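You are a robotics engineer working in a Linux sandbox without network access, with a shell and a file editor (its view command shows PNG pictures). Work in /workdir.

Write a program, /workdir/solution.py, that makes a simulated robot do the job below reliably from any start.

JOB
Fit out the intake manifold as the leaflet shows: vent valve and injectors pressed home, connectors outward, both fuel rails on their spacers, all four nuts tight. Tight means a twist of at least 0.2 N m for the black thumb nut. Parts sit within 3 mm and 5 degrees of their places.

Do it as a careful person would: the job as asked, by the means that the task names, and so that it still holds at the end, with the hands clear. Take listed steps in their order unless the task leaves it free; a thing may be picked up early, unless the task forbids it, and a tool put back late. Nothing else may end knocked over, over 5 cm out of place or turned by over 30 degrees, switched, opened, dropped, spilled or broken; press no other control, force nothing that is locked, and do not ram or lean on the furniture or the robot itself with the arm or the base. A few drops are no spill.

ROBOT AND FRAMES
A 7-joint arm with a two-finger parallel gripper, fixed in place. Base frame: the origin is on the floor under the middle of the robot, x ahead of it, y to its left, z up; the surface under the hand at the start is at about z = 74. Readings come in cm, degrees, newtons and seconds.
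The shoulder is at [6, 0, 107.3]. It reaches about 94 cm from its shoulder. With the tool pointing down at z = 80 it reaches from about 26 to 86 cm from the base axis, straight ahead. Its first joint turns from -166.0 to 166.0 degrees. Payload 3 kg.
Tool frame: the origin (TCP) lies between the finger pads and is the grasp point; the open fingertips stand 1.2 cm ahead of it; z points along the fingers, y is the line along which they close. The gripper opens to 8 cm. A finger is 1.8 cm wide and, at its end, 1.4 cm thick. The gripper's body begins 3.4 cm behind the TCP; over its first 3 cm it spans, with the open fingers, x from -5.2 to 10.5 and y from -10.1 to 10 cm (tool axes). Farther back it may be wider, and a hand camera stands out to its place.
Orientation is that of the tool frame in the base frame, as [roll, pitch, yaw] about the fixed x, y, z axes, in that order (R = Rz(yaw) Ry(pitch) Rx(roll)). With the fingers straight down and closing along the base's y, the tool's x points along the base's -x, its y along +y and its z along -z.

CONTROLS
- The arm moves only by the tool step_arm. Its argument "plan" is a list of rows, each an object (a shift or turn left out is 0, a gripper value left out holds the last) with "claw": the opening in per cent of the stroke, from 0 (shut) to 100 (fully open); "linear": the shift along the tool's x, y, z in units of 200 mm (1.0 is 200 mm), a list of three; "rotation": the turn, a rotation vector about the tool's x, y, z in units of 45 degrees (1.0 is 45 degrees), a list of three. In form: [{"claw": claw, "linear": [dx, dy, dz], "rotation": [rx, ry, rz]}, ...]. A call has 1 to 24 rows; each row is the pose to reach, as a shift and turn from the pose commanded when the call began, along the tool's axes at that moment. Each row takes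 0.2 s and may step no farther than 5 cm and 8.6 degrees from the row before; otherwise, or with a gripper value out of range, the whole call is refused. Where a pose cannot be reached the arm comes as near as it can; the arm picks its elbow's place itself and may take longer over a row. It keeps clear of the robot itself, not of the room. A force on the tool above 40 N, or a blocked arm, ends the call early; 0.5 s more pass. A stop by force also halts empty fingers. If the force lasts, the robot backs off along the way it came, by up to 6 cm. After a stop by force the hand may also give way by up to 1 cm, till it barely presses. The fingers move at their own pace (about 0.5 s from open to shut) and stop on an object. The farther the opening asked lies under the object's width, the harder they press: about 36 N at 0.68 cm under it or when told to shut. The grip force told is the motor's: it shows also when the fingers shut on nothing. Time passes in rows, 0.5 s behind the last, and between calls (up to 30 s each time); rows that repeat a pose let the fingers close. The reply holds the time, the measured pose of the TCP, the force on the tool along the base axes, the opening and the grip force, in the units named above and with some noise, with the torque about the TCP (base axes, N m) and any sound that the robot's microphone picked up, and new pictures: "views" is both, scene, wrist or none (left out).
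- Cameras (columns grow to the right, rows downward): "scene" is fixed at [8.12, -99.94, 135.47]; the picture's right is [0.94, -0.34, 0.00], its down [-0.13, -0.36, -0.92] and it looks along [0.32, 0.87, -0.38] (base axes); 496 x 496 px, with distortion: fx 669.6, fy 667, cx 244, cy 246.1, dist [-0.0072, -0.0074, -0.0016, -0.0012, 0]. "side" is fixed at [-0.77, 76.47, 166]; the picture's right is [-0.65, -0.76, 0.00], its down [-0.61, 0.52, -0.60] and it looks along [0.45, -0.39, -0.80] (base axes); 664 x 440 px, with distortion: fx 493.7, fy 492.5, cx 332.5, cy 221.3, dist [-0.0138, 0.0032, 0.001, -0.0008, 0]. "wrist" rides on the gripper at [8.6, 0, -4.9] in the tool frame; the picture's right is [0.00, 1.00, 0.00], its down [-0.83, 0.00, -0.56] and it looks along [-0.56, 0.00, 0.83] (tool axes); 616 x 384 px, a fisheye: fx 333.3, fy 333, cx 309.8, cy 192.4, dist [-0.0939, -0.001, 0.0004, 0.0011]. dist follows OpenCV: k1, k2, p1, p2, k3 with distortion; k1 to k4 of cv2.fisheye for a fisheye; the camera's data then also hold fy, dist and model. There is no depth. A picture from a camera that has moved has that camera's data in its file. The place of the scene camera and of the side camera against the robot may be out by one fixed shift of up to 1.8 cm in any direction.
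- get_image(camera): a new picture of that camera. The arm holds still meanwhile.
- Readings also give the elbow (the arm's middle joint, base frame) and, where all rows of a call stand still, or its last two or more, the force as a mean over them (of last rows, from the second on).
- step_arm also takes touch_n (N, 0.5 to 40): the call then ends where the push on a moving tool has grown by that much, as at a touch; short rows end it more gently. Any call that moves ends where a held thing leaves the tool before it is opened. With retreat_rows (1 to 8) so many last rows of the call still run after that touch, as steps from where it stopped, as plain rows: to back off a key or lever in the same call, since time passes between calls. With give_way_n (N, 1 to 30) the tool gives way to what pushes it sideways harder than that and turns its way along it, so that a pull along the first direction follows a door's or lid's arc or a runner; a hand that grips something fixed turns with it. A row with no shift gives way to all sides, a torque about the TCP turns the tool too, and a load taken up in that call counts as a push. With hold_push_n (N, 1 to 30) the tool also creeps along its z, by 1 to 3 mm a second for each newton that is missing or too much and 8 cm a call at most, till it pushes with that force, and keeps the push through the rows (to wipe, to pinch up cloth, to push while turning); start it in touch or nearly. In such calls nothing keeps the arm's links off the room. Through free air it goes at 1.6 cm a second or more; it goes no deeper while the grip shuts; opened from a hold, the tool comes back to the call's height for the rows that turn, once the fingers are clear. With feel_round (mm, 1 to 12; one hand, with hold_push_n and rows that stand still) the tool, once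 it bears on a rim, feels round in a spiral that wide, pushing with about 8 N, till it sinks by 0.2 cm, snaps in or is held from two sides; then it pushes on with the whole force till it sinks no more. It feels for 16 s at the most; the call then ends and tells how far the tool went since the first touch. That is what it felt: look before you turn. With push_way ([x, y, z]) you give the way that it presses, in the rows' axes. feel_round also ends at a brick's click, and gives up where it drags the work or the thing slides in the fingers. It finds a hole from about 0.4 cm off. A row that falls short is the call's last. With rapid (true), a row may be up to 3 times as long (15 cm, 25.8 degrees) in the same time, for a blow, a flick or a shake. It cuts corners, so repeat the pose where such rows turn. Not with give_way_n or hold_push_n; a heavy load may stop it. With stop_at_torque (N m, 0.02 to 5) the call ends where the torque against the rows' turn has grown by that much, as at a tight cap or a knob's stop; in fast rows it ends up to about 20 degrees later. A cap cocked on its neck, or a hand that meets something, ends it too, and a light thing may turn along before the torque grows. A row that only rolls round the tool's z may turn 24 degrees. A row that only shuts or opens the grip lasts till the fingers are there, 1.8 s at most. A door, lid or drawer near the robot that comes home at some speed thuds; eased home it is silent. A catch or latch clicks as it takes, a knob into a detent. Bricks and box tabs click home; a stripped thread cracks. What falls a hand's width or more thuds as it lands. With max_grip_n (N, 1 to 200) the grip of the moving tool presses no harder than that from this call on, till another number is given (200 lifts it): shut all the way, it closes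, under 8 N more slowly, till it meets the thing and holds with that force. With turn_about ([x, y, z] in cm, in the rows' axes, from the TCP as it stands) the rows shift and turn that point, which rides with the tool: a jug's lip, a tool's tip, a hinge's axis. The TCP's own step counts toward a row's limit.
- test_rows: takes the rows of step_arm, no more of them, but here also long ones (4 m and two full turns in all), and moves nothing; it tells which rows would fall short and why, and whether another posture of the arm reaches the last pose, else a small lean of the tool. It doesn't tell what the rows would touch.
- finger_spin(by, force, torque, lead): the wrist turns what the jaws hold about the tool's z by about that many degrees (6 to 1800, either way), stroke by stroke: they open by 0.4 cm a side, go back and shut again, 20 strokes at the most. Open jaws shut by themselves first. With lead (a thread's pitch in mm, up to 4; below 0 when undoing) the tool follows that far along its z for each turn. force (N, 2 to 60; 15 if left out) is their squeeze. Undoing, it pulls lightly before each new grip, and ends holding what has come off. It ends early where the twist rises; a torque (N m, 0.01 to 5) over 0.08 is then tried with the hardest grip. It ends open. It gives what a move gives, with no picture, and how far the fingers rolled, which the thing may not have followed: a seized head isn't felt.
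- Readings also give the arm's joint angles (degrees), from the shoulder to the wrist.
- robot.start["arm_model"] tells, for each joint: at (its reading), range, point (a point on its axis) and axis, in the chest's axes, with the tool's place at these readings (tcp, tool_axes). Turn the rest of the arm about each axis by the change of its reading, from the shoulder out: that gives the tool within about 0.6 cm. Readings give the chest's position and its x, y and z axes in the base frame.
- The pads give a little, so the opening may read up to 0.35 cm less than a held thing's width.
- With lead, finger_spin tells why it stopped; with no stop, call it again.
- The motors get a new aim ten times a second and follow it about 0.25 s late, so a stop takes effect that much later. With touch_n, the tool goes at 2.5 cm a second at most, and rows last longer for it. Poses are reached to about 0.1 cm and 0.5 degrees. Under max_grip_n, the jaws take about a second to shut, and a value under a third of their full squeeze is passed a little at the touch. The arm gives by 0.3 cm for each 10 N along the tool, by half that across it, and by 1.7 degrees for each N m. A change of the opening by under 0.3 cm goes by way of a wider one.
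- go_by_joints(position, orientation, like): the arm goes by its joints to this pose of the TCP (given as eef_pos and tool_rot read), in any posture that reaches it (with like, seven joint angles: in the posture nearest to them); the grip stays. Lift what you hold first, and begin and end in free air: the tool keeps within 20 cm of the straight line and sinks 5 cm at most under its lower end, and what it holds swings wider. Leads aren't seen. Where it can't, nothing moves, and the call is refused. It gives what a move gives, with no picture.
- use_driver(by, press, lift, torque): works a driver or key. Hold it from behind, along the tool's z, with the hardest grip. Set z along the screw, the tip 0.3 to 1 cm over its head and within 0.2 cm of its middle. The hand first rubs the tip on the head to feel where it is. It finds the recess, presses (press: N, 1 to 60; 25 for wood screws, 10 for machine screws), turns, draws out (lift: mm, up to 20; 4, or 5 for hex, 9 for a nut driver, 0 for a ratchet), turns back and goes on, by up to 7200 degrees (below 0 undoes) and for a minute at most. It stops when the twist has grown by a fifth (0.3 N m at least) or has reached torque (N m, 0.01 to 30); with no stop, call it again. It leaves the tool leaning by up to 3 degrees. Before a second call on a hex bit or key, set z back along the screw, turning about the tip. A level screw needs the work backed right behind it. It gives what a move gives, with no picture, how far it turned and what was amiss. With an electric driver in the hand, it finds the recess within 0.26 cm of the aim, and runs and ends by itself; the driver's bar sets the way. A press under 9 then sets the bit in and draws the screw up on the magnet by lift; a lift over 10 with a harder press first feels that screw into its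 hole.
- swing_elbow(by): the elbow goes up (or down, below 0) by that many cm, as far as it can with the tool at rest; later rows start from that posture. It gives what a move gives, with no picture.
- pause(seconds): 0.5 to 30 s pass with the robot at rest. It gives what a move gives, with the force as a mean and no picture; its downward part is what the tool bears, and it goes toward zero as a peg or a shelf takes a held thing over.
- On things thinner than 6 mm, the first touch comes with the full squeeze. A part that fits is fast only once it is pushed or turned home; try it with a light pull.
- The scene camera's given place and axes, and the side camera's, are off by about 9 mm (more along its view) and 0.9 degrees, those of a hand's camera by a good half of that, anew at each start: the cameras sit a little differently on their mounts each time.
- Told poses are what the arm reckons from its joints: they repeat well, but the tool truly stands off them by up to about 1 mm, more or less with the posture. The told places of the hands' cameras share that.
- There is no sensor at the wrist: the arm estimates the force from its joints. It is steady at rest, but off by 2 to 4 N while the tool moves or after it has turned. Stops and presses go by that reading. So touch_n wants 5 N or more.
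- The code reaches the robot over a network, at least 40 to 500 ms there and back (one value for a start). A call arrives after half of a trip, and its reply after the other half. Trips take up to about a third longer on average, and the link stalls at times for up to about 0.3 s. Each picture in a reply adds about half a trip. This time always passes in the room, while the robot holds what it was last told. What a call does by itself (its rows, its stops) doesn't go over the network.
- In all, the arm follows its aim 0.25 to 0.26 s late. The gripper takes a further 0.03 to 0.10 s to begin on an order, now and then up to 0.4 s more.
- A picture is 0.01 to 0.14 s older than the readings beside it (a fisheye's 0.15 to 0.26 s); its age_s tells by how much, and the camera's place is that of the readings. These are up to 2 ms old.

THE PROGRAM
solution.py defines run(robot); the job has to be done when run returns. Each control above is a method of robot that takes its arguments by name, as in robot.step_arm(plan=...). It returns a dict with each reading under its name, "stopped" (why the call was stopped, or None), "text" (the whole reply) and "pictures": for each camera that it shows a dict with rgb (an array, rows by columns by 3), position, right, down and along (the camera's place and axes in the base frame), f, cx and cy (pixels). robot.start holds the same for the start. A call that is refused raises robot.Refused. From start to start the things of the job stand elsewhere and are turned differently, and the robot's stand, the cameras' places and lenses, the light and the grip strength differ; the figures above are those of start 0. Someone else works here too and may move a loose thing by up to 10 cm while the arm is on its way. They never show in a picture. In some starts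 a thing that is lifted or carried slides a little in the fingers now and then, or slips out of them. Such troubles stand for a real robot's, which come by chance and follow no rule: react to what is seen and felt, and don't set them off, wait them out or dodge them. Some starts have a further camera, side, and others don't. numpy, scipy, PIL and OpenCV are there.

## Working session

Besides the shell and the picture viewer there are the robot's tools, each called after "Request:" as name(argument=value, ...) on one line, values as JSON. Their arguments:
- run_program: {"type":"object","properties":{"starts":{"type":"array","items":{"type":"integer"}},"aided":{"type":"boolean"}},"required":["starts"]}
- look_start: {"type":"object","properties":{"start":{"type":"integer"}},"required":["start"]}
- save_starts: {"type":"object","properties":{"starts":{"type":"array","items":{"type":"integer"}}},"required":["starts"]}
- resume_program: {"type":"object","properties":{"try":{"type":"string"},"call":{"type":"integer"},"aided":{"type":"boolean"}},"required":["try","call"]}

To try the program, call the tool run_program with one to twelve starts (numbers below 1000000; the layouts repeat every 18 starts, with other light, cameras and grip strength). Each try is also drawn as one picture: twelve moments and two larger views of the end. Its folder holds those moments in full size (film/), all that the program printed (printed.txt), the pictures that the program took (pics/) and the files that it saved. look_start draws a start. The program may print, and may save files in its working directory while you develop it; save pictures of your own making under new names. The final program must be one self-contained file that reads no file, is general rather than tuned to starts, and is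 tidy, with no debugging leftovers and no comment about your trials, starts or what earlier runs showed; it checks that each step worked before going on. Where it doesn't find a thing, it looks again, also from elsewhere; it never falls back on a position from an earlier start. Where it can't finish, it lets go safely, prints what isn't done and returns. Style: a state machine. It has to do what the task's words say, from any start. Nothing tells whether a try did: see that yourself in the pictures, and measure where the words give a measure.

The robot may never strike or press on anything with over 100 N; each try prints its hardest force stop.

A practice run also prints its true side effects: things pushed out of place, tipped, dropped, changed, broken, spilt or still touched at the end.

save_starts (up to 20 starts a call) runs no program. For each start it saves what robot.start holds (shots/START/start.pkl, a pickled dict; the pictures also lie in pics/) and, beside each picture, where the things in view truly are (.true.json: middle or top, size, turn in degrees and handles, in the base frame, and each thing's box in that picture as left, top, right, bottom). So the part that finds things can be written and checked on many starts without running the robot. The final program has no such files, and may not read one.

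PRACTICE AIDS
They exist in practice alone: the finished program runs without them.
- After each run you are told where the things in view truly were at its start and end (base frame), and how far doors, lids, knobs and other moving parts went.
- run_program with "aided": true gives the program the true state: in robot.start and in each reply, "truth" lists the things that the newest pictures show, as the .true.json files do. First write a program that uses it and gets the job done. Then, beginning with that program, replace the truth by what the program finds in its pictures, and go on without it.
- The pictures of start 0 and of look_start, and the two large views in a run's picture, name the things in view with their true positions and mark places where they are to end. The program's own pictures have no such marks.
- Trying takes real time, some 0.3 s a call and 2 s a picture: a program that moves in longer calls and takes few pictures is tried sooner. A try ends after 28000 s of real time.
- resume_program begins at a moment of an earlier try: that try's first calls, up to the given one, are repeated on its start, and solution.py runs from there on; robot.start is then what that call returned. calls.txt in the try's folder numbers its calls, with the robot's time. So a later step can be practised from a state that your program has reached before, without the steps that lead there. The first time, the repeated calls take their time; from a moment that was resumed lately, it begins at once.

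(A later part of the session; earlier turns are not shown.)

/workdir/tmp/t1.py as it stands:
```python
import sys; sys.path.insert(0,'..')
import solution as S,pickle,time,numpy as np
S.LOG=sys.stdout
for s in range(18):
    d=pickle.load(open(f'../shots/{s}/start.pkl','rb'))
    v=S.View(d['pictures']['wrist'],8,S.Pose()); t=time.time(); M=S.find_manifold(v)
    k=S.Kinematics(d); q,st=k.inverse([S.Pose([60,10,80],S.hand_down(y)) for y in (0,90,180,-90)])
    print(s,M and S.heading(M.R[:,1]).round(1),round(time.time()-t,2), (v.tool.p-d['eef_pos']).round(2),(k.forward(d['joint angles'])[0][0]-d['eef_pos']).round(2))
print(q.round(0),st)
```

```bash
cd /workdir && cat src/e_vision.py
```

```text
# ----------------------------------------------------------------------------- vision

FREE = (0.6, 0.6, 0.6, 20, 20, 20)       # how far a pose may be off: cm along, degrees about x, y, z
RESTING = (0.6, 0.6, 0.03, 0.5, 0.5, 20)


class Sight:
    """Fits shapes to pictures, by the colours within their outlines and the edges along them."""

    def __init__(self, world, view):
        self.world = world
        grey = np.median(self.spread(view, range(-17, 18, 2), (-3.9, -1.2, 1.2, 3.9), LEDGE[2]), 0)
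        mat = np.median(self.spread(view, range(-25, 26), (-17, -15.5, 17, 19), 0), 0)
        self.gain = (90 * grey[1] / mat[1] / grey).astype(np.float32)

    def spread(self, view, xs, ys, z):
        points = self.world.frame([(x, y, z) for x in xs for y in ys])
        return view.sample(view.project(points[self.world.shows(view, points)]))

    def materials(self, view, points):
        return evidence(view.sample(view.project(points), smooth=True) * self.gain)

    def nearest(self, views, point, count):
        """The pictures that show this point best."""
        showing = [view for view in views if self.world.shows(view, point + 0.7 * circle(4)).sum() > 1]
        return sorted(showing or views, key=lambda view: norm(view.pose.p - point))[:count]

    def edges(self, shape, pose, view, reach, skipped):
        """Outline points in sight, each with its normal in the picture, the way to its edge, and a weight."""
        eye = pose.local(view.pose.p)
        points, along = shape.outline(eye)
        keep = self.world.shows(view, pose(points), skipped)
        points, along = points[keep], along[keep]
        aside = 0.02 * unit(np.cross(along, points - eye))
        (near, before), (far, behind) = (shape.cast(eye, unit(points + side * aside - eye)) for side in (-1, 1))
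        keep = (before != behind) & (abs(np.minimum(near, far) - norm(points - eye)) < 0.3)
        points, aside, before, behind = pose(points[keep]), aside[keep] @ pose.R.T, before[keep], behind[keep]
        if not len(points):
            return points, np.zeros((0, 2)), np.zeros(0), np.zeros(0)
        pixels = view.project(points)
        normals = unit(view.project(points + 0.01 * along[keep] @ pose.R.T) - pixels) @ [[0, 1], [-1, 0]]
        normals *= np.sign(np.sum(normals * (view.project(points + aside) - pixels), 1))[:, None]
        span = np.maximum(2.0, reach * view.focal[0] / norm(points - view.pose.p))
        offsets = np.arange(-int(2 * span.max()) - 5, int(2 * span.max()) + 6) / 2
        lines = pixels[:, None] + offsets[:, None] * normals[:, None]
        beside = (normals @ [[0, 1], [-1, 0]])[:, None]
        rgb = cv2.GaussianBlur((view.sample(lines + 0.6 * beside) + view.sample(lines - 0.6 * beside)) / 2 * self.gain, (5, 1), 1)
        looks, row = evidence(rgb), np.arange(len(points))
        lean = looks[row, :, before] - looks[row, :, behind]
        step = np.clip(lean[:, 1:-9] - lean[:, 9:-1], 0, 0.6) / 0.6
        slope = norm(rgb[:, 5:-3] - rgb[:, 3:-5])
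        left, mid, right, offsets = slope[:, :-2], slope[:, 1:-1], slope[:, 2:], offsets[5:-5]
        merit = step * mid / (mid + 4) * ((mid >= left) & (mid > right))
        k = np.argmax(merit * np.maximum(0, 1 - 0.6 * (offsets / span[:, None]) ** 2), 1)
        left, mid, right = left[row, k], mid[row, k], right[row, k]
        fine = np.clip((left - right) / (left - 2 * mid + right - 1e-6), -1, 1) / 4
        return points, normals, offsets[k] + fine, merit[row, k]

    def equations(self, shape, pose, view, reach, skipped):
        """How each edge's miss (pixels) shrinks with a shift of its point; the misses; the weights."""
        points, normals, miss, weight = self.edges(shape, pose, view, reach, skipped)
        moved = view.project(points[:, None] + 0.01 * np.eye(3)) - view.project(points)[:, None]
        return points, np.sum(moved * normals[:, None], 2) / 0.01, miss, weight

    @staticmethod
    def solve(J, miss, weight, gone, give):
        """A step that explains the misses, heedless of stray edges, with gone so far and give in all."""
        step, stiff = np.zeros(J.shape[1]), 3 / np.square(give)
        wide = max(1.0, np.sqrt(np.sum(weight * miss ** 2) / (weight.sum() + 1e-9)))
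        for scale in np.geomspace(1.5 * wide, 0.6 * wide ** 0.7, 6):
            w = weight / (1 + ((miss - J @ step) / scale) ** 2)
            step = np.linalg.solve(J.T @ (J * w[:, None]) + np.diag(stiff), J.T @ (w * miss) - stiff * gone)
        return step

    def fit(self, shape, pose, views, give, skipped=(), axes=np.eye(3), reaches=(0.5, 0.3, 0.15, 0.1)):
        """The pose nearby at which the shape's outline lies on the pictures' edges."""
        gone = np.zeros(6)
        for reach in reaches:
            found = [self.equations(shape, pose, view, reach, skipped) for view in views]
            points, pull, miss, weight = (np.concatenate(column) for column in zip(*found))
            middle = pose(shape.middle)
            J = np.c_[pull @ axes, np.radians(np.cross(points - middle, pull)) @ axes]
            step = self.solve(J, miss, weight, gone, give)
            gone += step
            pose = pose.turned(turn(axes @ step[3:], norm(step[3:])), middle).shifted(axes @ step[:3])
        return pose

    def calibrate(self, views, mount):
        """Fits the manifold's frame and the camera's mount together. Returns the mount."""
        world, gone = self.world, np.zeros(12)
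        give = (2, 2, 2, 0.01, 0.01, 5, 1, 1, 1, 1, 1, 1)
        for reach in (0.5, 0.3, 0.2, 0.1, 0.1):
            rows = []
            for view in views:
                points, pull, miss, weight = self.equations(MANIFOLD, world.frame, view, reach, [world.manifold])
                rows.append((np.c_[pull, np.radians(np.cross(points - world.frame.p, pull)), -pull @ view.pose.R,
                                   -np.radians(np.cross(points - view.pose.p, pull)) @ view.pose.R], miss, weight))
            step = self.solve(*(np.concatenate(column) for column in zip(*rows)), gone, give)
            gone += step
            world.manifold.pose = world.casting.pose = Pose(world.frame.p + step[:3], turn(UP, step[5]) @ world.frame.R)
            mount = mount @ Pose(step[6:9], turn(step[9:], norm(step[9:])))
            for view in views:
                view.remount(mount)
        return mount

    def match(self, shape, pose, views, skipped=()):
        """How well the pictures bear out a pose, from 0 to 1."""
        total, shown = 0.0, 0.12
        for view in views:
            eye = pose.local(view.pose.p)
            skin = shape.skin[np.sum(unit(eye - shape.skin[:, :3]) * shape.skin[:, 3:6], 1) > 0.3, :3]
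            seen = self.world.shows(view, pose(skin), skipped)
            if seen.sum() > 3:
                material = shape.cast(eye, unit(skin[seen] - eye))[1]
                inside = self.materials(view, pose(skin[seen]))[np.arange(seen.sum()), material].mean()
                _, _, miss, weight = self.edges(shape, pose, view, 0.15, skipped)
                slack = max(1.4, 0.08 * view.focal[0] / norm(eye - shape.middle))
                along = np.sum(np.minimum(1, 2 * weight) / (1 + (miss / slack) ** 4)) / (len(miss) + 1)
                total, shown = total + seen.mean() * np.sqrt(inside * along), shown + seen.mean()
        return total / shown

    def choose(self, shape, groups, views, give, count, skipped=(), axes=np.eye(3)):
        """Fits the likeliest pose of so many of the groups. Returns the best one's score and pose."""
        poses = sum(groups, [])
        glance = Glance(shape, np.mean([pose(shape.middle) for pose in poses], 0), views, self.gain)
        scores = iter(glance.scores(poses, 0))
        leads = best_of([max([(next(scores), pose) for pose in group], key=first) for group in groups], 3 * count)
        leads = best_of([glance.nudge(pose, give, axes) for _, pose in leads], count)
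        poses = [self.fit(shape, pose, views, give, skipped, axes) for _, pose in leads]
        return max(((self.match(shape, o, views, skipped) - 0.06 * (shape.round and o.axis[2] < 0.9), o) for o in poses), key=first)


class Glance:
    """Rough matches, by colour alone, for many poses about one place."""

    def __init__(self, shape, place, views, gain):
        self.shape, self.patches = shape, []
        for view in views:
            pixels = view.project(place + sphere(30) * min(shape.height / 2 + 2.5, 0.9 * norm(place - view.pose.p)))
            low, high = np.maximum(0, [pixels.min(0), pixels.max(0)]).astype(int)
            scale = view.focal[0] / norm(place - view.pose.p)
            stride, slack = int(scale / 14) + 1, 0.3 * scale
            looks = evidence(view.smooth[low[1]:high[1]:stride, low[0]:high[0]:stride] * gain)
            if looks.size:
                wide = cv2.dilate(looks, np.ones((2 * int(slack / stride) + 1,) * 2))
                self.patches.append((view, low, stride, (cv2.GaussianBlur(wide, (0, 0), 0.5 * slack / stride), (looks + wide) / 2, looks)))

    def scores(self, poses, sharpness):
        p, R = stack(poses)
        skin, ways, telling = self.shape.aspects
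        points = p[:, None] + skin[:, :3] @ np.swapaxes(R, 1, 2)
        total, weight = np.zeros(len(p)), 0.1
        for view, low, stride, levels in self.patches:
            pixels, looks = view.project(points), levels[sharpness]
            x, y = np.moveaxis(np.clip(np.round((pixels - low) / stride).astype(int), 0, np.array(looks.shape[1::-1]) - 1), -1, 0)
            eyes = np.einsum("ni,nij->nj", view.pose.p - p, R) - self.shape.middle
            facing = telling[(eyes @ ways.T).argmax(1)] * view.holds(pixels)
            total, weight = total + np.sum(facing * looks[y, x, skin[:, 6].astype(int)], 1), weight + facing.sum(1)
        return total / weight

    def nudge(self, pose, give, axes):
        """Improves a pose's score by trying others about it. Returns both."""
        for sharpness, share in enumerate((0.7, 0.45, 0.25)):
            steps = np.random.default_rng(sharpness).normal(size=(50, 6)) * give * share
            turns = Rotation.from_rotvec(steps[:, 3:] @ axes.T, degrees=True).as_matrix()
            middle = pose(self.shape.middle)
            poses = [pose] + [pose.turned(R, middle).shifted(axes @ step[:3]) for R, step in zip(turns, steps)]
            score, pose = max(zip(self.scores(poses, sharpness), poses), key=first)
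        return score, pose
```

```bash
cd /workdir && cat src/f_survey.py
```

```text
# ----------------------------------------------------------------------------- survey

BENCH_HEIGHT = 74.0  # only roughly; it is measured together with the manifold
WANTED = {INJECTOR: 8, VALVE: 1, SPACER: 4, NUT: 4}


def bores(view, centre, half, cell):
    """Places about centre, at its height, that look like a dark bore in a bright rim, and how much; best first."""
    steps = np.arange(-half, half, cell)
    points = centre + steps[:, None] * EX + steps[:, None, None] * EY
    rgb = view.sample(view.project(points))
    grey = cv2.GaussianBlur(rgb.min(2), (0, 0), 0.12 / cell)
    hole = cv2.GaussianBlur(rgb.max(2), (0, 0), 0.2 / cell)
    rim = np.sort([np.roll(grey, np.round(way[:2] * 0.95 / cell).astype(int), (0, 1)) for way in circle(12)], 0)[2]
    likeness = (rim - hole) / (rim + hole + 30) * (norm(points - centre) < half - 1)
    peaks = (likeness == maximum_filter(likeness, int(1.8 / cell))) & (likeness > 0.1)
    order = np.argsort(-likeness[peaks])
    return points[peaks][order], likeness[peaks][order]


def find_manifold(view):
    """The manifold's frame, roughly, from the pattern of its ports, and how many of them show."""
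    eye, height = view.pose.p, BENCH_HEIGHT + PORTS[0, 2]
    spots = (bores(view, view.at_height(view.centre, height), 60, 0.2)[0][:45] - eye) @ [1, 1j, 0]
    model, count, best = PORTS @ [1, 1j, 0], 0, None
    for (a, b), (i, j) in itertools.product(itertools.permutations(spots, 2), ((0, 6), (1, 7), (2, 4), (3, 5), (0, 3))):
        factor = (b - a) / (model[j] - model[i])
        if abs(abs(factor) - 1) < 0.15:
            gaps = abs((a + factor * (model - model[i]))[:, None] - spots)
            score = np.sum(np.maximum(0, 1 - gaps.min(1) ** 2))
            if score > count:
                count, best = score, gaps
    if count < 4.6:
        return None, 0
    seen = best.min(1) < 1
    factor, shift = np.polyfit(model[seen], spots[best.argmin(1)[seen]], 1)
    origin = eye + np.array([shift.real, shift.imag, height - eye[2]]) / abs(factor) - PORTS[0, 2] * UP
    frames = [Pose(origin, turn(UP, np.degrees(np.angle(factor)) + half)) for half in (0, 180)]
    vents = [bores(view, frame(VENT), 2, 0.1)[1].max(initial=0) for frame in frames]
    return frames[np.argmax(vents)], count * (max(vents) > 0.2)


def align(frame, views):
    """A first joint estimate of the manifold's frame and the camera's mount, from the bores."""
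    places, x = np.r_[PORTS, [VENT]], np.zeros(10)

    def settle(x):
        mount = Pose(x[4:7], turn(x[7:], norm(x[7:])))
        for view in views:
            view.remount(mount)
        return Pose(frame.p + x[:3], turn(UP, x[3]) @ frame.R), mount

    def misses(x):
        points = settle(x)[0](places)
        return np.concatenate([view.project(points[k]) - pixel for view, k, pixel in sightings] + [x / 3])

    for half in (3.5, 2.0):
        sightings = []
        for view, (k, point) in itertools.product(views, enumerate(settle(x)[0](places))):
            if view.holds(view.project(point)) and angle(view.pose.p - point, UP) < 50:
                sightings += [(view, k, view.project(spot)) for spot in bores(view, point, half, 0.08)[0][:1]]
        x = least_squares(misses, x, loss="soft_l1", f_scale=0.5, max_nfev=25).x
    return settle(x)


class Chart:
    """The bench from above, at some height over it, as the evidence of all pictures for each material."""

    CELL, HALF = 0.5, 75

    def __init__(self, sight, views, height):
        steps = np.arange(-self.HALF, self.HALF + 0.1, self.CELL)
        self.frame = sight.world.frame
        points = self.frame(height * UP + steps[:, None] * EX + steps[:, None, None] * EY).reshape(-1, 3)
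        total, weight = np.zeros((len(points), OTHER + 1), np.float32), np.zeros(len(points), np.float32)
        for view in views:
            seen = sight.world.shows(view, points)
            share = (40 / norm(view.pose.p - points[seen])) ** 8
            total[seen] += share[:, None] * sight.materials(view, points[seen])
            weight[seen] += share
        self.looks = (total / (weight[:, None] + 1e-9)).reshape(len(steps), len(steps), -1)
        self.known = (weight > 0).reshape(len(steps), len(steps)).astype(np.float32)
        mat = cv2.morphologyEx(np.uint8(self.looks[..., MAT] > 0.6), cv2.MORPH_OPEN, np.ones((3, 3)))
        hull = cv2.convexHull(max(cv2.findContours(mat, cv2.RETR_EXTERNAL, cv2.CHAIN_APPROX_SIMPLE)[0], key=cv2.contourArea))
        self.known *= cv2.fillConvexPoly(0 * mat, hull, 1)
        self.outline = self.frame(np.c_[hull[:, 0] * self.CELL - self.HALF, np.zeros(len(hull))])[:, :2].astype(np.float32)

    def blank(self, points):
        """Takes the area about these points out of later searches."""
        cells = np.int32((self.frame.local(points)[:, :2] + self.HALF) / self.CELL)
        cv2.fillConvexPoly(self.known, cv2.convexHull(cells), 0)

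    def rectangles(self, material, size):
        """Poses of the likeliest patches of this material and size."""
        middle, found = (self.HALF / self.CELL,) * 2, []
        layers = np.dstack([self.looks[..., material] * self.known, self.known])
        inner = 2 * np.int32(np.array(size) / self.CELL / 2) + 1
        for yaw in range(0, 180, 3):
            turned = cv2.warpAffine(layers, cv2.getRotationMatrix2D(middle, yaw, 1), layers.shape[:2])
            inside, whole = (cv2.boxFilter(turned, -1, tuple(k.tolist()), normalize=False) for k in (inner, inner + 6))
            rim, area = whole - inside, np.prod(inner + 6) - np.prod(inner)
            score = np.minimum(inside[..., 0] / (0.7 * inside[..., 1] + 0.3 * np.prod(inner)), 0.95) \
                * ((rim[..., 1] - rim[..., 0]) / (0.7 * rim[..., 1] + 0.3 * area)) ** 2
            for row, column in np.argwhere((score == cv2.dilate(score, np.ones((15, 15)))) & (score > 0.03 + 0.5 * score.max()))[:20]:
                place = turn(UP, yaw) @ [column * self.CELL - self.HALF, row * self.CELL - self.HALF, 0]
                found.append((score[row, column], self.frame @ Pose(place, turn(UP, yaw))))
        kept = []
        for _, pose in best_of(found):
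            if all(norm(pose.p - other.p) > 0.4 * max(size) for other in kept):
                kept.append(pose)
        return kept[:4]


class Surveyor:
    """Finds the things on the bench in pictures and enters them in the world."""

    def __init__(self, sight):
        self.sight, self.world = sight, sight.world

    def take_stock(self, views):
        """Finds anew all that is not fitted."""
        world = self.world
        world.things = [t for t in world.things if t.seat is not None or t in (world.manifold, world.casting)]
        chart = Chart(self.sight, views, 1.6)
        world.mat = chart.outline
        sheet = Pose([0, -14, 0], turn(EX, -LEAFLET_LEAN))
        self.find_large(LEAFLET, 1, chart.rectangles(PAPER, (42, 28)), views, sheet)
        chart.blank(world.frame(CASTING.points))
        for leaflet in world.loose(LEAFLET):
            chart.blank(leaflet.pose(LEAFLET.points * [1.3, 1, 2]))
        for shape, count in ((RAIL, 2 - len(world.fitted(RAIL))), (RACK, 1), (BOARD, 1), (BLOCK, 1)):
            self.find_large(shape, count, chart.rectangles(RED if shape is RAIL else PAPER, 2 * shape.blocks[0, 3:5]), views)
        for board in world.loose(BOARD):
            away = (board.pose.R.T @ world.frame.R)[1, 1] > 0
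            world.things.append(Thing(PEGS, board.pose @ Pose(R=turn(UP, 0 if away else 180))))
        for shape in WANTED:
            self.find_small(shape, views)

    def find_large(self, shape, count, places, views, offset=Pose()):
        found = []
        for place in places:
            if all(norm(level(t.middle - place.p)) > 6 for t in self.world.things):
                near = self.sight.nearest(views, place(2.5 * UP), 5)
                poses = [self.sight.fit(shape, place @ Pose(R=turn(UP, yaw)) @ offset, near, (2, 2, 0.01, 0.01, 0.01, 5),
                                        reaches=(2.0, 1.0, 0.5, 0.2)) for yaw in (0, 180)]
                found.append(max(((self.sight.match(shape, o, near), o) for o in poses), key=first))
        for score, pose in best_of(found, count):
            if score > 0.5:
                self.world.things.append(Thing(shape, pose, score))

    def find_small(self, shape, views):
        """Adds as many parts of this shape as the world lacks."""
        world = self.world
        lacking = WANTED[shape] - sum(t.shape is shape for t in world.things)
        if lacking <= 0:
            return
        leads = [(*self.trace(shape, view, pixel, views), view, pixel) for view in views for pixel in self.blobs(shape, view)]
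        found, tried = [], []
        for support, point, view, pixel in best_of(leads):
            if sum(t.score > 0.62 for t in found) >= lacking + 1 or len(tried) > 3 * lacking + 12 or support < 0.15:
                break
            if sum(norm(point - other) < 1.5 for other in tried) < 2 and not world.explains(view, pixel, found):
                tried.append(point)
                near = self.sight.nearest(views, point + 0.5 * UP, 4)
                score, pose = self.identify(shape, point, near)
                if score > 0.45 and clearance([pose], [(*shape.core, 0.01, 0.01, 0.01)], world.bulky + found)[0] > 0.3:
                    found.append(Thing(shape, pose, score, near))
        world.things += sorted(found, key=lambda t: -t.score)[:lacking]

    def blobs(self, shape, view):
        """Middles of patches of the shape's telling colour that are of about its size and not accounted for."""
        mask = np.uint8(evidence(view.smooth * self.sight.gain)[..., shape.key] > 0.45)
        depth = cv2.GaussianBlur(cv2.distanceTransform(cv2.morphologyEx(mask, cv2.MORPH_CLOSE, np.ones((5, 5))),
                                                       cv2.DIST_L2, 5), (0, 0), 1.5)
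        pixels = np.argwhere((depth == cv2.dilate(depth, np.ones((11, 11)))) & (depth > 2))[:, ::-1]
        spots = view.at_height(pixels, self.world.bench + 1)
        radii = depth[pixels[:, 1], pixels[:, 0]] * norm(spots - view.pose.p) / view.focal[0] / shape.radius
        keep = view.holds(pixels) & (radii > (0.55 if shape is NUT else 0.3)) & (radii < 1.7) & self.world.beside_fingers(view, spots)
        bright = [t for t in self.world.things if t.shape.key not in (WOOD, OTHER)]
        return [pixel for pixel, spot in zip(pixels[keep], spots[keep])
                if self.world.margin(spot) > -2 and not self.world.explains(view, pixel, bright)]

    def trace(self, shape, view, pixel, views):
        """How well, at best, the other pictures agree on a point along this pixel's ray, and that point."""
        heights = np.arange(0.8, 11, 0.3)
        points = view.at_height(pixel, self.world.bench + heights)
        total, count = np.zeros(len(points)), np.zeros(len(points))
        for other in views:
            if norm(other.pose.p - view.pose.p) > 4:
                seen = self.world.shows(other, points) * np.minimum(1, 45 / norm(points - other.pose.p)) ** 3
                total, count = total + seen * self.sight.materials(other, points)[:, shape.key], count + seen
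        support = ((total + 0.3) / (count + 1) - 0.02 * heights) * self.world.shows(view, points)
        return support.max(), points[support.argmax()]

    def centre(self, shape, point, views):
        """The middle of the space about point that has the shape's telling colour in all pictures."""
        points = point + np.mgrid[-6:7, -6:7, -6:10].reshape(3, -1).T * 0.35
        points = points[points[:, 2] > self.world.bench]
        agree, count = 1.0, 0
        for view in views:
            seen = self.world.shows(view, points)
            agree, count = agree * np.where(seen, 0.03 + self.sight.materials(view, points)[:, shape.key], 0.4), count + seen
        for width in (2.5, 1.5):
            point = np.average(points, 0, 1e-12 + agree * (count > 0) * np.exp(-(norm(points - point) / width) ** 2 / 2))
        return point

    def identify(self, shape, point, views):
        """The best pose, with its score, of a part whose telling colour shows at about this point."""
        sight, point, eye, found = self.sight, self.centre(shape, point, views), views[0].pose.p, []
        floors = {round(self.world.floor(point + UP + aside), 2) for aside in circle(5)}
        for floor, rest in itertools.product(floors, shape.rests):
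            height = floor + (rest @ shape.mark)[2] - (shape.points @ rest[2]).min()
            mark = point + (eye - point) * (height - point[2]) / (eye[2] - point[2])
            sectors = [[0]] if shape.round and abs(rest[2, 2]) > 0.9 else np.arange(0, 360, 12).reshape(5, -1)
            groups = [[Pose(mark - R @ shape.mark, R) for R in (turn(UP, yaw) @ rest for yaw in yaws)] for yaws in sectors]
            found.append(sight.choose(shape, groups, views, RESTING, 1))
        best = max(found, key=first)
        if best[0] < 0.6 and len(views) > 1:
            rolls = [turn(UP, roll) for roll in range(0, 360, 360 if shape.round else 30)]
            groups = [[Pose(point - R @ shape.mark, R) for R in swing(UP, way) @ rolls] for way in sphere(70)]
            score, pose = sight.choose(shape, groups, views, FREE, 3)
            best = max(best, (score - 0.04, pose), key=first)
        return best
```

```bash
cd /workdir && cat src/g_plan.py; cat t1.py t2.py ex/dev.py dv.py
```

```text
# --------------------------------------------------------------------------- planning

Grasp = collections.namedtuple("Grasp", "cost pose width opening direct")
Placing = collections.namedtuple("Placing", "cost seat pose")

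GRIP_HEIGHT = {INJECTOR: 3.95, VALVE: 2.7, SPACER: 2.4, NUT: 1.85, RAIL: 1.9}
SLACK = 0.45  # how far each finger opens to let go
CARRY = 8.0   # the added cost of a grasp that serves only to move a part to a better place


def slant(hold):
    """By how much a held part is turned, between the pads, from hanging along the fingers."""
    return np.degrees(np.arctan2(-hold.axis[0], -hold.axis[2]))


def bluntness(degrees):
    """The least angle at which a part of this slant meets a wall: the hand leans far only with its camera up."""
    return max(0, degrees - 10, -degrees - 45)


def pivoted(hold, degrees):
    """The held part after it has turned between the pads to this slant."""
    return hold.turned(turn(EY, degrees - slant(hold)), hold(hold.local(0.2 * UP) * UP))


def top_first(shape, hold):
    """A spacer has no top of its own: the end nearer the hand serves."""
    lower = hold(SPACER.core) + 0.3 * UP
    return hold @ Pose(SPACER.height * UP, UPENDED) if shape is SPACER and hold.axis @ lower > 0 else hold


def aligned(shape, hold, target, tool):
    """The tool pose that brings a held part to target; for a round part the one turned least from tool."""
    if shape.round:
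        held = tool @ hold
        target = Pose(target.p, swing(held.axis, target.axis) @ held.R)
    return target @ hold.inverse()


class Planner:
    """Chooses poses and paths that the arm reaches and that keep clear of what is known."""

    def __init__(self, world, arm):
        self.world, self.arm, self.chain = world, arm, arm.chain
        self.failed = []  # tool poses at which something did not work

    def room(self, poses, boxes, skipped=()):
        return np.minimum(clearance(poses, boxes, self.world.others(*skipped)), lowest(poses, boxes) - self.world.bench)

    def arm_room(self, q):
        """The gap between the wrist with the forearm and the things, in these postures."""
        _, _, points, axes = self.chain.forward(q)
        along = unit(points[:, 3] - points[:, 5])
        side = unit(np.cross(axes[:, 5], along))
        poses = [Pose(p, np.c_[x, np.cross(z, x), z]) for p, x, z in zip(points[:, 5], side, along)]
        return self.room(poses, np.array([[0, 0, 13, 5, 12, 17.5]]))

    def effort(self, poses):
        """The cost of being at these poses: strain, the turn to get there, and failures there."""
        q, strain = self.chain.inverse(poses)
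        cost = np.where(self.arm_room(q) > 0.5, 2 * strain + abs(q[:, 6] - self.arm.joints[6]) / 900, np.inf)
        p, R = stack(poses)
        for pose in self.failed:
            cost += 2.5 * (norm(p - pose.p) < 2) * (np.einsum("nij,ij->n", R, pose.R) > 2.85)
        return cost

    def tightness(self, poses, gap, skipped, lifts=(0.6, 2.0, 4.0, 7.0)):
        """The cost of narrow room for the hand at these poses and above them; infinite where there is none."""
        boxes = hand_boxes(gap)
        above = np.min([self.room([o.shifted(lift * UP) for o in poses], boxes, skipped) for lift in lifts], 0)
        return np.where(np.minimum(self.room(poses, boxes, skipped), above) > 0.1, 4 * ramp(above, 0.85, 0) ** 2, np.inf)

    def route(self, goal, gap, thing=None, hold=None):
        """The lowest clear path to goal: up, across as the joints would go, and down."""
        def room(path):
            gaps = self.room(path, hand_boxes(gap), [thing])
            return np.minimum(gaps, self.room([o @ hold for o in path], thing.shape.boxes, [thing])) if hold else gaps

        start = self.arm.aim
        for height in self.world.bench + np.arange(3 if norm(goal.p - start.p) < 10 else 9, 46, 3):
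            a, b = (o.shifted(max(0, height - o.p[2]) * UP) for o in (start, goal))
            q, strain = self.chain.inverse([a, b])
            q[0, 6] = self.arm.joints[6] + wrap(q[0, 6] - self.arm.joints[6])
            p, R = self.chain.forward(np.linspace(*q, 50))[:2]
            p[:, 2] = np.linspace(a.p[2], b.p[2], 50)
            across = [Pose(*o) for o in zip(p, R)][1:-1]
            up, down = ([end.toward(top, share) for share in np.linspace(0, 1, 10)] for end, top in ((start, a), (goal, b)))
            if (np.isfinite(strain[1]) and room(across).min() > 1.2 and self.arm_room(np.linspace(*q, 20)).min() > 0.5
                    and all(gaps.min() > min(0.5, gaps[0] - 0.3) for gaps in map(room, (up, down)))):
                return up + across + down[::-1]
        raise Setback("no clear way")

    def viewpoint(self, target, distance, turned=0, lean=8):
        """A pose for a picture of target, as near as can be to the given turn from facing outward and lean."""
        options = [(abs(more) / 30 + extra / 25 + back / 8,
                    viewpoint(target, distance + back, heading(target - self.chain.shoulder) + turned + more, lean + extra))
                   for more in (0, -30, 30, -60, 60, -120, 120, 180) for extra in (0, 10, 20, 30, 40) for back in (0, 6, 14)]
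        costs, poses = zip(*options)
        costs = costs + self.effort(poses) + 100 * (self.room(poses, hand_boxes(8)) < 1.9)
        return poses[costs.argmin()] if costs.min() < 100 else None

    def closings(self, thing):
        """Directions in which the fingers may close on a thing, each with a cost."""
        R, axis = thing.pose.R, thing.pose.axis
        if thing.shape is RAIL:
            ways = [(0, turn(R[:, 0], roll) @ R[:, 1]) for roll in (0, -7, 7, -14, 14, -21, 21)]
        elif thing.shape is INJECTOR:
            ways = [(cost + (off / 25) ** 2, R @ turn(UP, across + off) @ EY)
                    for across, cost in ((0, 0), (90, 0.6)) for off in (-20, -10, 0, 10, 20)]
        else:
            start = unit(np.cross(axis, UP if abs(axis[2]) < 0.98 else self.world.frame.R[:, 0]))
            ways = [(0, turn(axis, degrees) @ start) for degrees in range(0, 180, 15)]
        if thing.shape is not RAIL and abs(axis[2]) < 0.3:
            ways += [(CARRY + abs(off) / 20, turn(UP, off) @ unit(level(axis))) for off in (-15, 0, 15)]
            ways += [(CARRY + 1, turn(UP, off) @ unit(level(axis))) for off in (65, 115)]
        return [(cost + 3.5 * abs(way[2]), side * way) for cost, way in ways for side in (-1, 1) if abs(way[2]) < 0.55]

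    def grip_places(self, thing, R):
        """Where on a thing the tool may stand, each with a cost."""
        middle = thing.pose(GRIP_HEIGHT[thing.shape] * UP)
        if thing.shape is RAIL:
            along = thing.pose.R[:, 0] * np.sign(thing.pose.R[:, 0] @ R[:, 0])
            camera = Pose(middle, R) @ CAMERA @ self.arm.mount
            ears = [(x, camera.local(middle + (PITCH + 0.8 - x) * along)) for x in (1.5, 2.5, 3.5, 4.5, 5.5)]
            return [(x / 5, middle + x * along) for x, ear in ears if -ear[1] < 0.64 * ear[2]] \
                + [(CARRY + abs(x) / 20, middle + x * along) for x in (-18.5, -15, -7.5, 7.5, 15, 18.5)]
        if abs(thing.pose.axis @ R[:, 1]) > 0.8:
            middle = thing.pose(thing.shape.core)
        ends = [middle] + [thing.pose((SPACER.height - GRIP_HEIGHT[SPACER]) * UP)] * (thing.shape is SPACER)
        rises = (0, 0.2, 0.4, 0.6, 0.85) + (1.1, 1.35) * int(thing.shape is SPACER and abs(thing.pose.axis[2]) > 0.9)
        return [(1.5 * rise ** 2 + 3 * abs(x), end + rise * UP + x * R[:, 0])
                for end in ends for rise in rises for x in ((0, -0.45, 0.45) if thing.shape.round else (0,))]

    def grasp_options(self, thing):
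        options = []
        for (cost, way), pitch in itertools.product(self.closings(thing), (0, 10, -10, 20, -20, 30, 40, 50, -30)):
            z = turn(way, pitch) @ unit(way * way[2] - UP)
            R = np.c_[np.cross(way, z), way, z]
            for more, place in self.grip_places(thing, R):
                askew = slant(top_first(thing.shape, Pose(place, R).inverse() @ thing.pose))
                more += (bluntness(askew) / 70) ** 2 if thing.shape is INJECTOR else abs(askew) / 40
                options.append((cost + more + (pitch / 45) ** 2, Pose(place, R), max(cost, more) < CARRY))
        return sorted(options, key=first)

    def grasp(self, thing, seats):
        """The best grasp of a thing; a direct one lets it be fitted at one of the seats."""
        cloud = thing.pose(np.r_[thing.shape.points, thing.shape.skin[:, :3]])
        options, best, verdicts = self.grasp_options(thing), Grasp(np.inf, None, 0, 0, False), {}
        while options and options[0][0] < best.cost - 0.15 * (best.cost % CARRY if best.pose else 0):
            batch, options = [self.enclose(cloud, *option) for option in options[:120]], options[120:]
            for grasp in self.feasible(thing, [grasp for grasp in batch if grasp], best.cost):
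                if grasp.cost < best.cost:
                    key = grasp.pose.R.round(2).tobytes(), grasp.direct
                    if key not in verdicts:
                        verdicts[key] = grasp.direct and self.outlook(thing, grasp.pose.inverse() @ thing.pose, seats)
                    best = min(best, grasp._replace(cost=grasp.cost + verdicts[key], direct=grasp.direct and verdicts[key] < CARRY), key=first)
        return best if best.pose else None

    @staticmethod
    def enclose(cloud, cost, pose, direct):
        """The grasp with the fingers evenly about what lies between them."""
        x, y, z = pose.local(cloud).T
        padded, passed = y[(abs(x) < 0.9) & (abs(z - 0.2) < 1)], y[(abs(x) < 1.1) & (z < 1.3)]
        if len(padded) and np.ptp(padded) > 1.4 and not np.any((abs(x) < 2.2) & (z < -3.2)):
            middle = (padded.min() + padded.max()) / 2
            return Grasp(cost, pose.shifted(middle * pose.R[:, 1]), np.ptp(padded), 2 * abs(passed - middle).max(), direct)
        return None

    def feasible(self, thing, grasps, limit):
        """Those of the grasps that are in reach and have room, with their openings; cheapest first."""
        if grasps:
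            gaps = self.room([g.pose for g in grasps], hand_boxes(min(g.opening for g in grasps) + 0.4), [thing])
            grasps = [g for g, gap in zip(grasps, gaps) if gap > 0.1]
        efforts = self.effort([g.pose for g in grasps]) if grasps else []
        sized = collections.defaultdict(list)
        for (grasp, effort), (slack, cost) in itertools.product(zip(grasps, efforts), ((0.75, 0), (0.45, 0.4), (0.22, 1.2))):
            if grasp.cost + effort + cost < limit:
                sized[min(8.0, round(grasp.opening + 2 * slack, 1))].append(grasp._replace(cost=grasp.cost + effort + cost))
        found = []
        for opening, group in sized.items():
            poses, boxes = [g.pose for g in group], hand_boxes(opening)
            way_in = np.min([self.room([o.shifted(-back * o.axis) for o in poses], boxes, [thing]) for back in (1.5, 3.5, 7)]
                            + [clearance(poses, boxes[7:], [thing]) - 0.2], 0)
            costs = self.tightness(poses, opening, [thing]) + np.where(way_in > 0.1, 0, np.inf)
            found += [g._replace(cost=g.cost + cost, opening=opening) for g, cost in zip(group, costs) if np.isfinite(cost)]
        return sorted(found, key=first)

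    def outlook(self, thing, hold, seats):
        """What it would cost to fit a thing that is held like this."""
        if thing.shape is RAIL:
            hold = hold.turned(swing(hold.R[:, 1], EY * np.sign(hold.R[1, 1])), np.zeros(3))
        return min(CARRY, 0.5 * self.righting(thing, top_first(thing.shape, hold), seats)[0])

    def righting(self, thing, hold, seats):
        """The cost of fitting a held part, the slant it has to be brought to first if any, and the placing."""
        placing = self.placing(thing, hold, seats)
        options = [(placing.cost, None, placing)]
        if thing.shape in (INJECTOR, VALVE, SPACER) and placing.cost > 1.2 and bluntness(slant(hold)) < 66:
            for degrees in (0, -12, 12):
                placing = self.placing(thing, pivoted(hold, degrees), seats)
                options.append((placing.cost + 1.2, degrees, placing))
        return min(options, key=first)

    def placing(self, thing, hold, seats):
        """The best seat and tool pose for a held part."""
        yaws = range(0, 360, 15 if thing.shape.round else 360)
        options = [(seat, self.world.frame @ seat.pose @ Pose(R=turn(UP, yaw)) @ hold.inverse()) for seat in seats for yaw in yaws]
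        poses, tilt = [pose for _, pose in options], angle(hold.axis, -UP)
        if tilt > 62:
            return Placing(np.inf, None, None)
        x, y, z = hold(thing.shape.points).T
        gap = np.ptp(np.r_[0, y[(abs(x) < 1) & (z < 1.3)]]) + 2 * SLACK
        stud = [self.world.manifold] * (thing.shape in (SPACER, NUT))
        costs = self.effort(poses) + self.tightness(poses, gap, [thing] + stud) + (tilt / 35) ** 2
        if stud:
            costs += np.where(clearance(poses, hand_boxes(gap), stud) > 0.1, 0, np.inf)
        return Placing(costs.min(), *options[costs.argmin()])

    def coaxial(self, point, gap, skipped):
        """The best pose with the fingers straight down at this point."""
        poses = [Pose(point, self.world.frame.R @ hand_down(yaw)) for yaw in range(0, 360, 15)]
        costs = self.effort(poses) + self.tightness(poses, gap, skipped)
        if not np.isfinite(costs.min()):
            raise Setback("no room above a fitted part")
        return poses[costs.argmin()]

    def stroke(self, thing, hold, degrees):
        """A path that turns a lightly held part to this slant, with its foot against the plenum's end wall."""
        side, bite = np.sign(slant(hold) - degrees), 0.6 if thing.shape is SPACER else 1.0
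        before, after = side * slant(hold), side * degrees
        for most in (45, 30, 20, 10, 0):
            path = []
            for now, lean in np.linspace((before, min(most, before - 8)), (after, min(most, after - 8)), 14):
                R, turned = turn(EY, -lean) @ hand_down(90 - 90 * side), pivoted(hold, side * now)
                points, foot = turned(thing.shape.points) @ R.T, R @ turned.p
                edge = foot[2] + bite + 0.8 * np.sin(np.radians(now - lean)) ** 2
                path.append(self.world.frame @ Pose(LEDGE - [points[points[:, 2] < edge, 0].min(), foot[1], edge], R))
            if self.room(path, hand_boxes(self.arm.gap), [thing]).min() > 0.15 and np.isfinite(self.chain.inverse(path)[1]).all():
                return path
        raise Setback(f"no way to right the {thing.shape.name}")

    def free_place(self, thing, hold):
        """A tool pose that sets the held part down, as it is tilted now, in an open place within easy reach."""
        world, now = self.world, self.arm.aim
        spots = [world.frame([u, v, 0]) for u in range(-56, 57, 2) for v in range(-24, 31, 2)]
        spots = [Pose(p) for p in spots if world.margin(p) > 4 and 30 < norm(level(p - self.chain.shoulder)) < 72]
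        others, probe = world.others(thing), [(0, 0, 4, 0.1, 0.1, 4)]
        merit = clearance(spots, probe, others, 7.0) + clearance(spots, probe, [world.casting] + world.loose(LEAFLET), 14.0) / 2
        merit += [min(9, world.margin(o.p)) / 2 - norm(o.p - now.p) / 40 for o in spots]
        held = now @ hold
        foot = level(held(thing.shape.middle)) + held(thing.shape.points)[:, 2].min() * UP
        options = [(abs(yaw) / 200 - merit[k], now.turned(turn(UP, yaw), foot).shifted(spots[k].p - foot))
                   for k in np.argsort(-merit)[:150:3] for yaw in range(-180, 180, 30)]
        costs, poses = zip(*options)
        costs = costs + self.effort(poses) + self.tightness([o.shifted(0.3 * UP) for o in poses], self.arm.gap + 1.5, [thing])
        ends = [thing.shape.points[thing.shape.points[:, 0].argmin()], thing.shape.points[thing.shape.points[:, 0].argmax()]]
        costs += [100 * (min(map(world.margin, (o @ hold)(ends))) < 0) for o in poses]
        costs += 100 * (clearance([o @ hold for o in poses], thing.shape.boxes, others) < 0.8)
        if costs.min() > 50:
            raise Setback("no free place")
        return poses[costs.argmin()]

    def haul(self, rail, hold):
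        """A tool pose to which the rail can be drawn over the bench, so that its middle comes nearer."""
        now, options = self.arm.aim, []
        for way, yaw in itertools.product(circle(24) @ rail.pose.R.T, (0, -15, 15)):
            path = [now.turned(turn(UP, yaw * share), now.p).shifted(24 * share * level(way)) for share in np.linspace(0.05, 1, 20)]
            held = [o @ hold for o in path]
            free = np.minimum(clearance(held, RAIL.boxes, self.world.others(rail)),
                              clearance(path, hand_boxes(4), self.world.others(rail))) > 0.4
            for k in np.nonzero(np.cumprod(free & np.isfinite(self.chain.inverse(path)[1])))[0]:
                options.append((max(70, norm(level(held[k].p - self.chain.shoulder))) + 0.05 * k + abs(yaw) / 15, path[k]))
        if not options:
            raise Setback("no way to draw the rail nearer")
        return min(options, key=first)[1]


from dv import *
import time,tr
from g11 import mosaic
def build(s,verbose=True):
    V=[v for v in views(SUR[s]) if v.tag not in('shut',)]
    t=time.time(); sc=[v for v in V if v.tag=='scan2'][0]; M,n=find_manifold(sc); C=V
    M,m=align(M,C); w=World(M); si=Sight(w,sc); m=si.calibrate(C,m)
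    for v in V: v.remount(m)
    x=pickle.load(open('cals2.pkl','rb'))[s]; t1=time.time()
    su=Surveyor(si); su.take_stock(V)
    print(s,round(n,1),(np.r_[m.p,rotvec(m.R),w.frame.p]-x[:9]).round(1),'t %.1f %.1f'%(t1-t,time.time()-t1))
    return V,w,si,su
def draw(V,w,si,s):
    im=label(bgr(mosaic(V,w,si,1.0),.8),s)
    for t in w.things[2:]:
        P=w.frame.local(t.pose(t.shape.points)); h=cv2.convexHull(np.int32(np.c_[(P[:,0]+66)/.2,(48-P[:,1])/.2-1]))
        cv2.polylines(im,[h],True,(255,0,255) if t.shape in WANTED else (0,255,255),1)
    return im
if __name__=='__main__':
  ims=[]
  for s in (map(int,sys.argv[1:]) if sys.argv[1:] else SUR):
    V,w,si,su=build(s); T=tr.truth(s); d={}
    for t in w.things[2:]:
        if t.shape is PEGS: continue
        c=[x for x in T if t.shape.name in x['name'] and norm(np.array(x['centre'])-t.middle)<2]
        d.setdefault(t.shape.name,[]).append('%.2f'%t.score+('(%.1f,%d)'%(norm(np.array(c[0]['centre'])-t.middle),angle(t.pose.axis,UP)-c[0]['tilt']) if c else '[t%d]'%angle(t.pose.axis,UP) if t.shape in WANTED else ''))
        for x in c: T.remove(x)
    print('   ',' | '.join(n[:3]+n[-2:]+' '+' '.join(l) for n,l in d.items())); 
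    if T: print('    MISSED',[(x['name'],w.frame.local(x['centre']).round(1)) for x in T])
    pickle.dump((w.frame.p,w.frame.R,w.mat,[(t.shape.name,t.pose.p,t.pose.R) for t in w.things[2:]]),open(f'tmp/w{s}.pkl','wb'))
    ims.append(draw(V,w,si,s))
  save(mont(ims[:6],2))
from dv import *
import time
SH={s.name:s for s in (INJECTOR,VALVE,SPACER,NUT,RAIL,RACK,BOARD,BLOCK,LEAFLET,PEGS)}
class R0: pass
def world(s):
    p,R,mat,T=pickle.load(open(f'tmp/w{s}.pkl','rb')); w=World(Pose(p,R)); w.mat=mat
    w.things+=[Thing(SH[n],Pose(p,R)) for n,p,R in T]
    r=R0(); r.start=pickle.load(open(f'shots/{s}/start.pkl','rb')); arm=Arm(r)
    return w,arm,Planner(w,arm)
def desc(w,o):
    R=w.frame.R.T@o.R
    return 'h%d p%d r%d'%(heading(np.cross(R[:,1],UP)),np.degrees(np.arcsin(R[2,0])),np.degrees(np.arcsin(R[2,1])))
if __name__=='__main__':
 for s in (map(int,sys.argv[1:]) if sys.argv[1:] else SUR):
  w,arm,pl=world(s); print('start',s); T=time.time()
  for seats in leaflet_steps():
    sh=seats[0].shape
    for t in sorted(w.loose(sh),key=lambda t:norm(t.middle-arm.chain.shoulder)):
        t0=time.time(); g=pl.grasp(t,seats); dt=time.time()-t0
        o='  %s %s r%d t%d %.1fs'%(sh.name,w.frame.local(t.middle).round(0)[:2],norm(level(t.middle-arm.chain.shoulder)),angle(t.pose.axis,UP),dt)
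        seat=seats[0]
        if g:
            o+=' c%.1f %s z%.1f w%.1f/%.1f %s'%(g.cost,desc(w,g.pose),g.pose.p[2]-w.bench,g.width,g.opening,g.direct)
            if g.direct:
                h=top_first(sh,g.pose.inverse()@t.pose); c,d,p=pl.righting(t,h,seats); seat=p.seat
                o+=' | slant %d->%s c%.1f %s %s'%(slant(h),d,c,seat.pose.p[:2].round(),desc(w,p.pose))
                if d is not None:
                    arm.gap=g.width
                    try: P=pl.stroke(t,h,d); o+=' stroke '+desc(w,P[0])
                    except Setback as e: o+=' NOSTROKE'
        else: o+=' NONE'
        if len(sys.argv)==2 or not g or g.cost>(2.2 if sh is INJECTOR else 1.5) or 'NO' in o or dt>2: print(o)
        seats=[x for x in seats if x is not seat]; t.seat=seat; t.pose=w.frame@seat.pose
  print('  total %.0f s'%(time.time()-T))
import pickle, time as _time, sys as _sys
LOG=open('log.txt','w',buffering=1)
class Rec:
    def __init__(s,robot):
        s.r=robot; s.start=robot.start; s.Refused=robot.Refused; s.f=open('log.pkl','wb'); s.n=0; s.tag=''; s.t0=_time.time(); s.last=robot.start; s.truth=robot.start.get('truth')
        pickle.dump(dict(robot.start,tag='start',n=0),s.f)
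    def __getattr__(s,name):
        fn=getattr(s.r,name)
        def call(**a):
            t=_time.time(); o=fn(**a); s.n+=1
            if o.get('truth'): s.truth=o['truth']
            if 'eef_pos' in o: s.last=o
            d=dict(o,tag=s.tag,n=s.n,call=name,args=a)
            for k in ('eef_pos','tool_rot','finger_gap','joint angles'): d.setdefault(k,s.last[k])
            pickle.dump(d,s.f); s.f.flush()
            x={k:v for k,v in a.items() if k not in('plan','views','position','orientation','like')}
            if 'eef_pos' in o:
                print('  #%d %s%s%s %s t=%.0f/%.0f(%.1f) p=%s F=%s gap=%.2f/%.0f %s'%(s.n,'' if name=='step_arm' else name,len(a.get('plan',[])) or '','P' if o.get('pictures') else '',x or '',o['time_s'],_time.time()-s.t0,_time.time()-t,o['eef_pos'],o['wrist_force'],o['finger_gap'],o['grip_force'],(o['stopped'] or '')[:70]),
                 {k:v for k,v in o.items() if k not in KN and not k.startswith('stopped')} or '',file=LOG)
            else: print('  #%d %s %s'%(s.n,name,o['text'][:200] if name!='get_image' else ''),file=LOG)
            return o
        return call
KN=['stopped', 'text', 'time_s', 'eef_pos', 'tool_rot', 'wrist_force', 'torque', 'finger_gap', 'grip_force', 'joint angles', 'elbow', "joints allow a turn about the tool's z of", 'chest position', 'chest axes', 'truth', 'pictures', 'tag','mean force']
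def jpath(arm,goal):
    q,st=arm.chain.inverse([goal])
    if not np.isfinite(st[0]): print('unreachable',goal.p,q,file=LOG); return None
    p,R,_,_=arm.chain.forward(np.linspace(arm.joints,q[0],30)[1:-1])
    z=np.linspace(arm.aim.p[2],goal.p[2],30)[1:-1]; p[:,2]=np.maximum(p[:,2],z)
    arm.want=q[0]
    return [Pose(a,b) for a,b in zip(p,R)]+[goal]
def go(arm,goal,**kw):
    path=jpath(arm,goal)
    if path:
        arm.glide(path,**kw); print('    q',arm.joints,arm.want.round(0),np.round(goal.apart(arm.pose),2),file=LOG)
    return path
def tru(robot,name,near):
    l=[t for t in robot.truth or [] if name in t['name']]
    if l:
        t=min(l,key=lambda t:norm(np.array(t['centre'])-near)); print('    truth',t['name'],t['centre'],t['yaw'],t['tilt'],t['foot_top_z'],file=LOG); return np.array(t['centre'])
"""dev helpers: load logs as Views using the src modules"""
import sys,glob,pickle,types,os,cv2,numpy as np
from mont import mont
np.set_printoptions(precision=2,suppress=True,linewidth=170)
S=types.ModuleType('S'); sys.modules['S']=S; S.LOG=sys.stdout
for f in sorted(glob.glob('/workdir/src/*.py')): exec(compile(open(f).read(),f,'exec'),S.__dict__)
globals().update({k:v for k,v in S.__dict__.items() if not k.startswith('__')})
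def load(r):
    f=open(glob.glob(f'/workdir/runs/{r}')[0]+'/log.pkl','rb'); L=[]
    while True:
        try: L.append(pickle.load(f))
        except Exception: return L
def toolpose(o): return Pose(o['eef_pos'],Rotation.from_euler('xyz',o['tool_rot'],degrees=True).as_matrix())
def views(r,mount=None):
    out=[]
    for o in (load(r) if isinstance(r,str) else r):
        if 'wrist' in o.get('pictures',{}):
            v=View(o['pictures']['wrist'],toolpose(o),o['finger_gap'],mount or Pose()); v.tag=o['tag']; v.o=o; v.n=o.get('n'); out.append(v)
    return out
def bgr(a,gam=1): return np.ascontiguousarray((255*(np.clip(a,0,255)/255.)**gam).astype(np.uint8)[...,::-1])
def save(im,n='a'): cv2.imwrite(f'/workdir/v/{n}.png',im)
def plane(v,c,w,h,res,ex,ey,grid=0,gam=0.7):
    u=(np.arange(int(w/res)+1)*res-w/2); t=(np.arange(int(h/res)+1)*res-h/2)
    im=bgr(v.sample(v.project(np.array(c)+u[None,:,None]*np.array(ex)+t[:,None,None]*np.array(ey))),gam)
    if grid:
        for a in np.arange(-int(w/2/grid),int(w/2/grid)+1)*grid:
            for b in np.arange(-int(h/2/grid),int(h/2/grid)+1)*grid:
                cv2.circle(im,(int(round((a+w/2)/res)),int(round((b+h/2)/res))),2 if a==0 or b==0 else 1,(255,0,255),-1)
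    return im
def label(im,t): cv2.putText(im,str(t),(3,14),0,.5,(0,0,255),1); return im
SUR={int(d.split('start')[1]):os.path.basename(d) for d in glob.glob('/workdir/runs/00[56]_start*')}
SUR=dict(sorted(SUR.items()))
def P6(x): return Pose(x[:3],Rotation.from_rotvec(x[3:6],degrees=True).as_matrix())
def survey(s):
    x=pickle.load(open('/workdir/cals.pkl','rb'))[s]
    return views(SUR[s],P6(x)),Pose(x[6:9],turn(UP,x[9]))
def overlay(si,shape,pose,v,skipped=(),size=300,half=None,gam=.75,im=None):
    pts,n,miss,w=si.edges(shape,pose,v,0.15,skipped); u=v.project(pts); c=v.project(pose(shape.middle))
    half=half or max(20,1.15*abs(v.project(pose(shape.points))-c).max()); k=size/2/half
    A=np.array([[k,0,size/2-k*c[0]],[0,k,size/2-k*c[1]]])
    im=cv2.warpAffine(bgr(v.rgb*si.gain,gam),A,(size,size),flags=cv2.INTER_CUBIC)
    for p,m,ww in zip(u@A[:,:2].T+A[:,2],miss,w): cv2.circle(im,(int(p[0]*16),int(p[1]*16)),12,(255,0,255) if ww>.3 and abs(m)<1.5 else (0,0,255),-1,cv2.LINE_AA,4)
    return im
def scene(s):
    x=pickle.load(open('/workdir/cals2.pkl','rb'))[s]
    V=[v for v in views(SUR[s],P6(x)) if v.tag!='shut']; w=World(Pose(x[6:9],turn(UP,x[9])))
    return V,w,Sight(w,[v for v in V if v.tag=='scan2'][0]),P6(x)
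```

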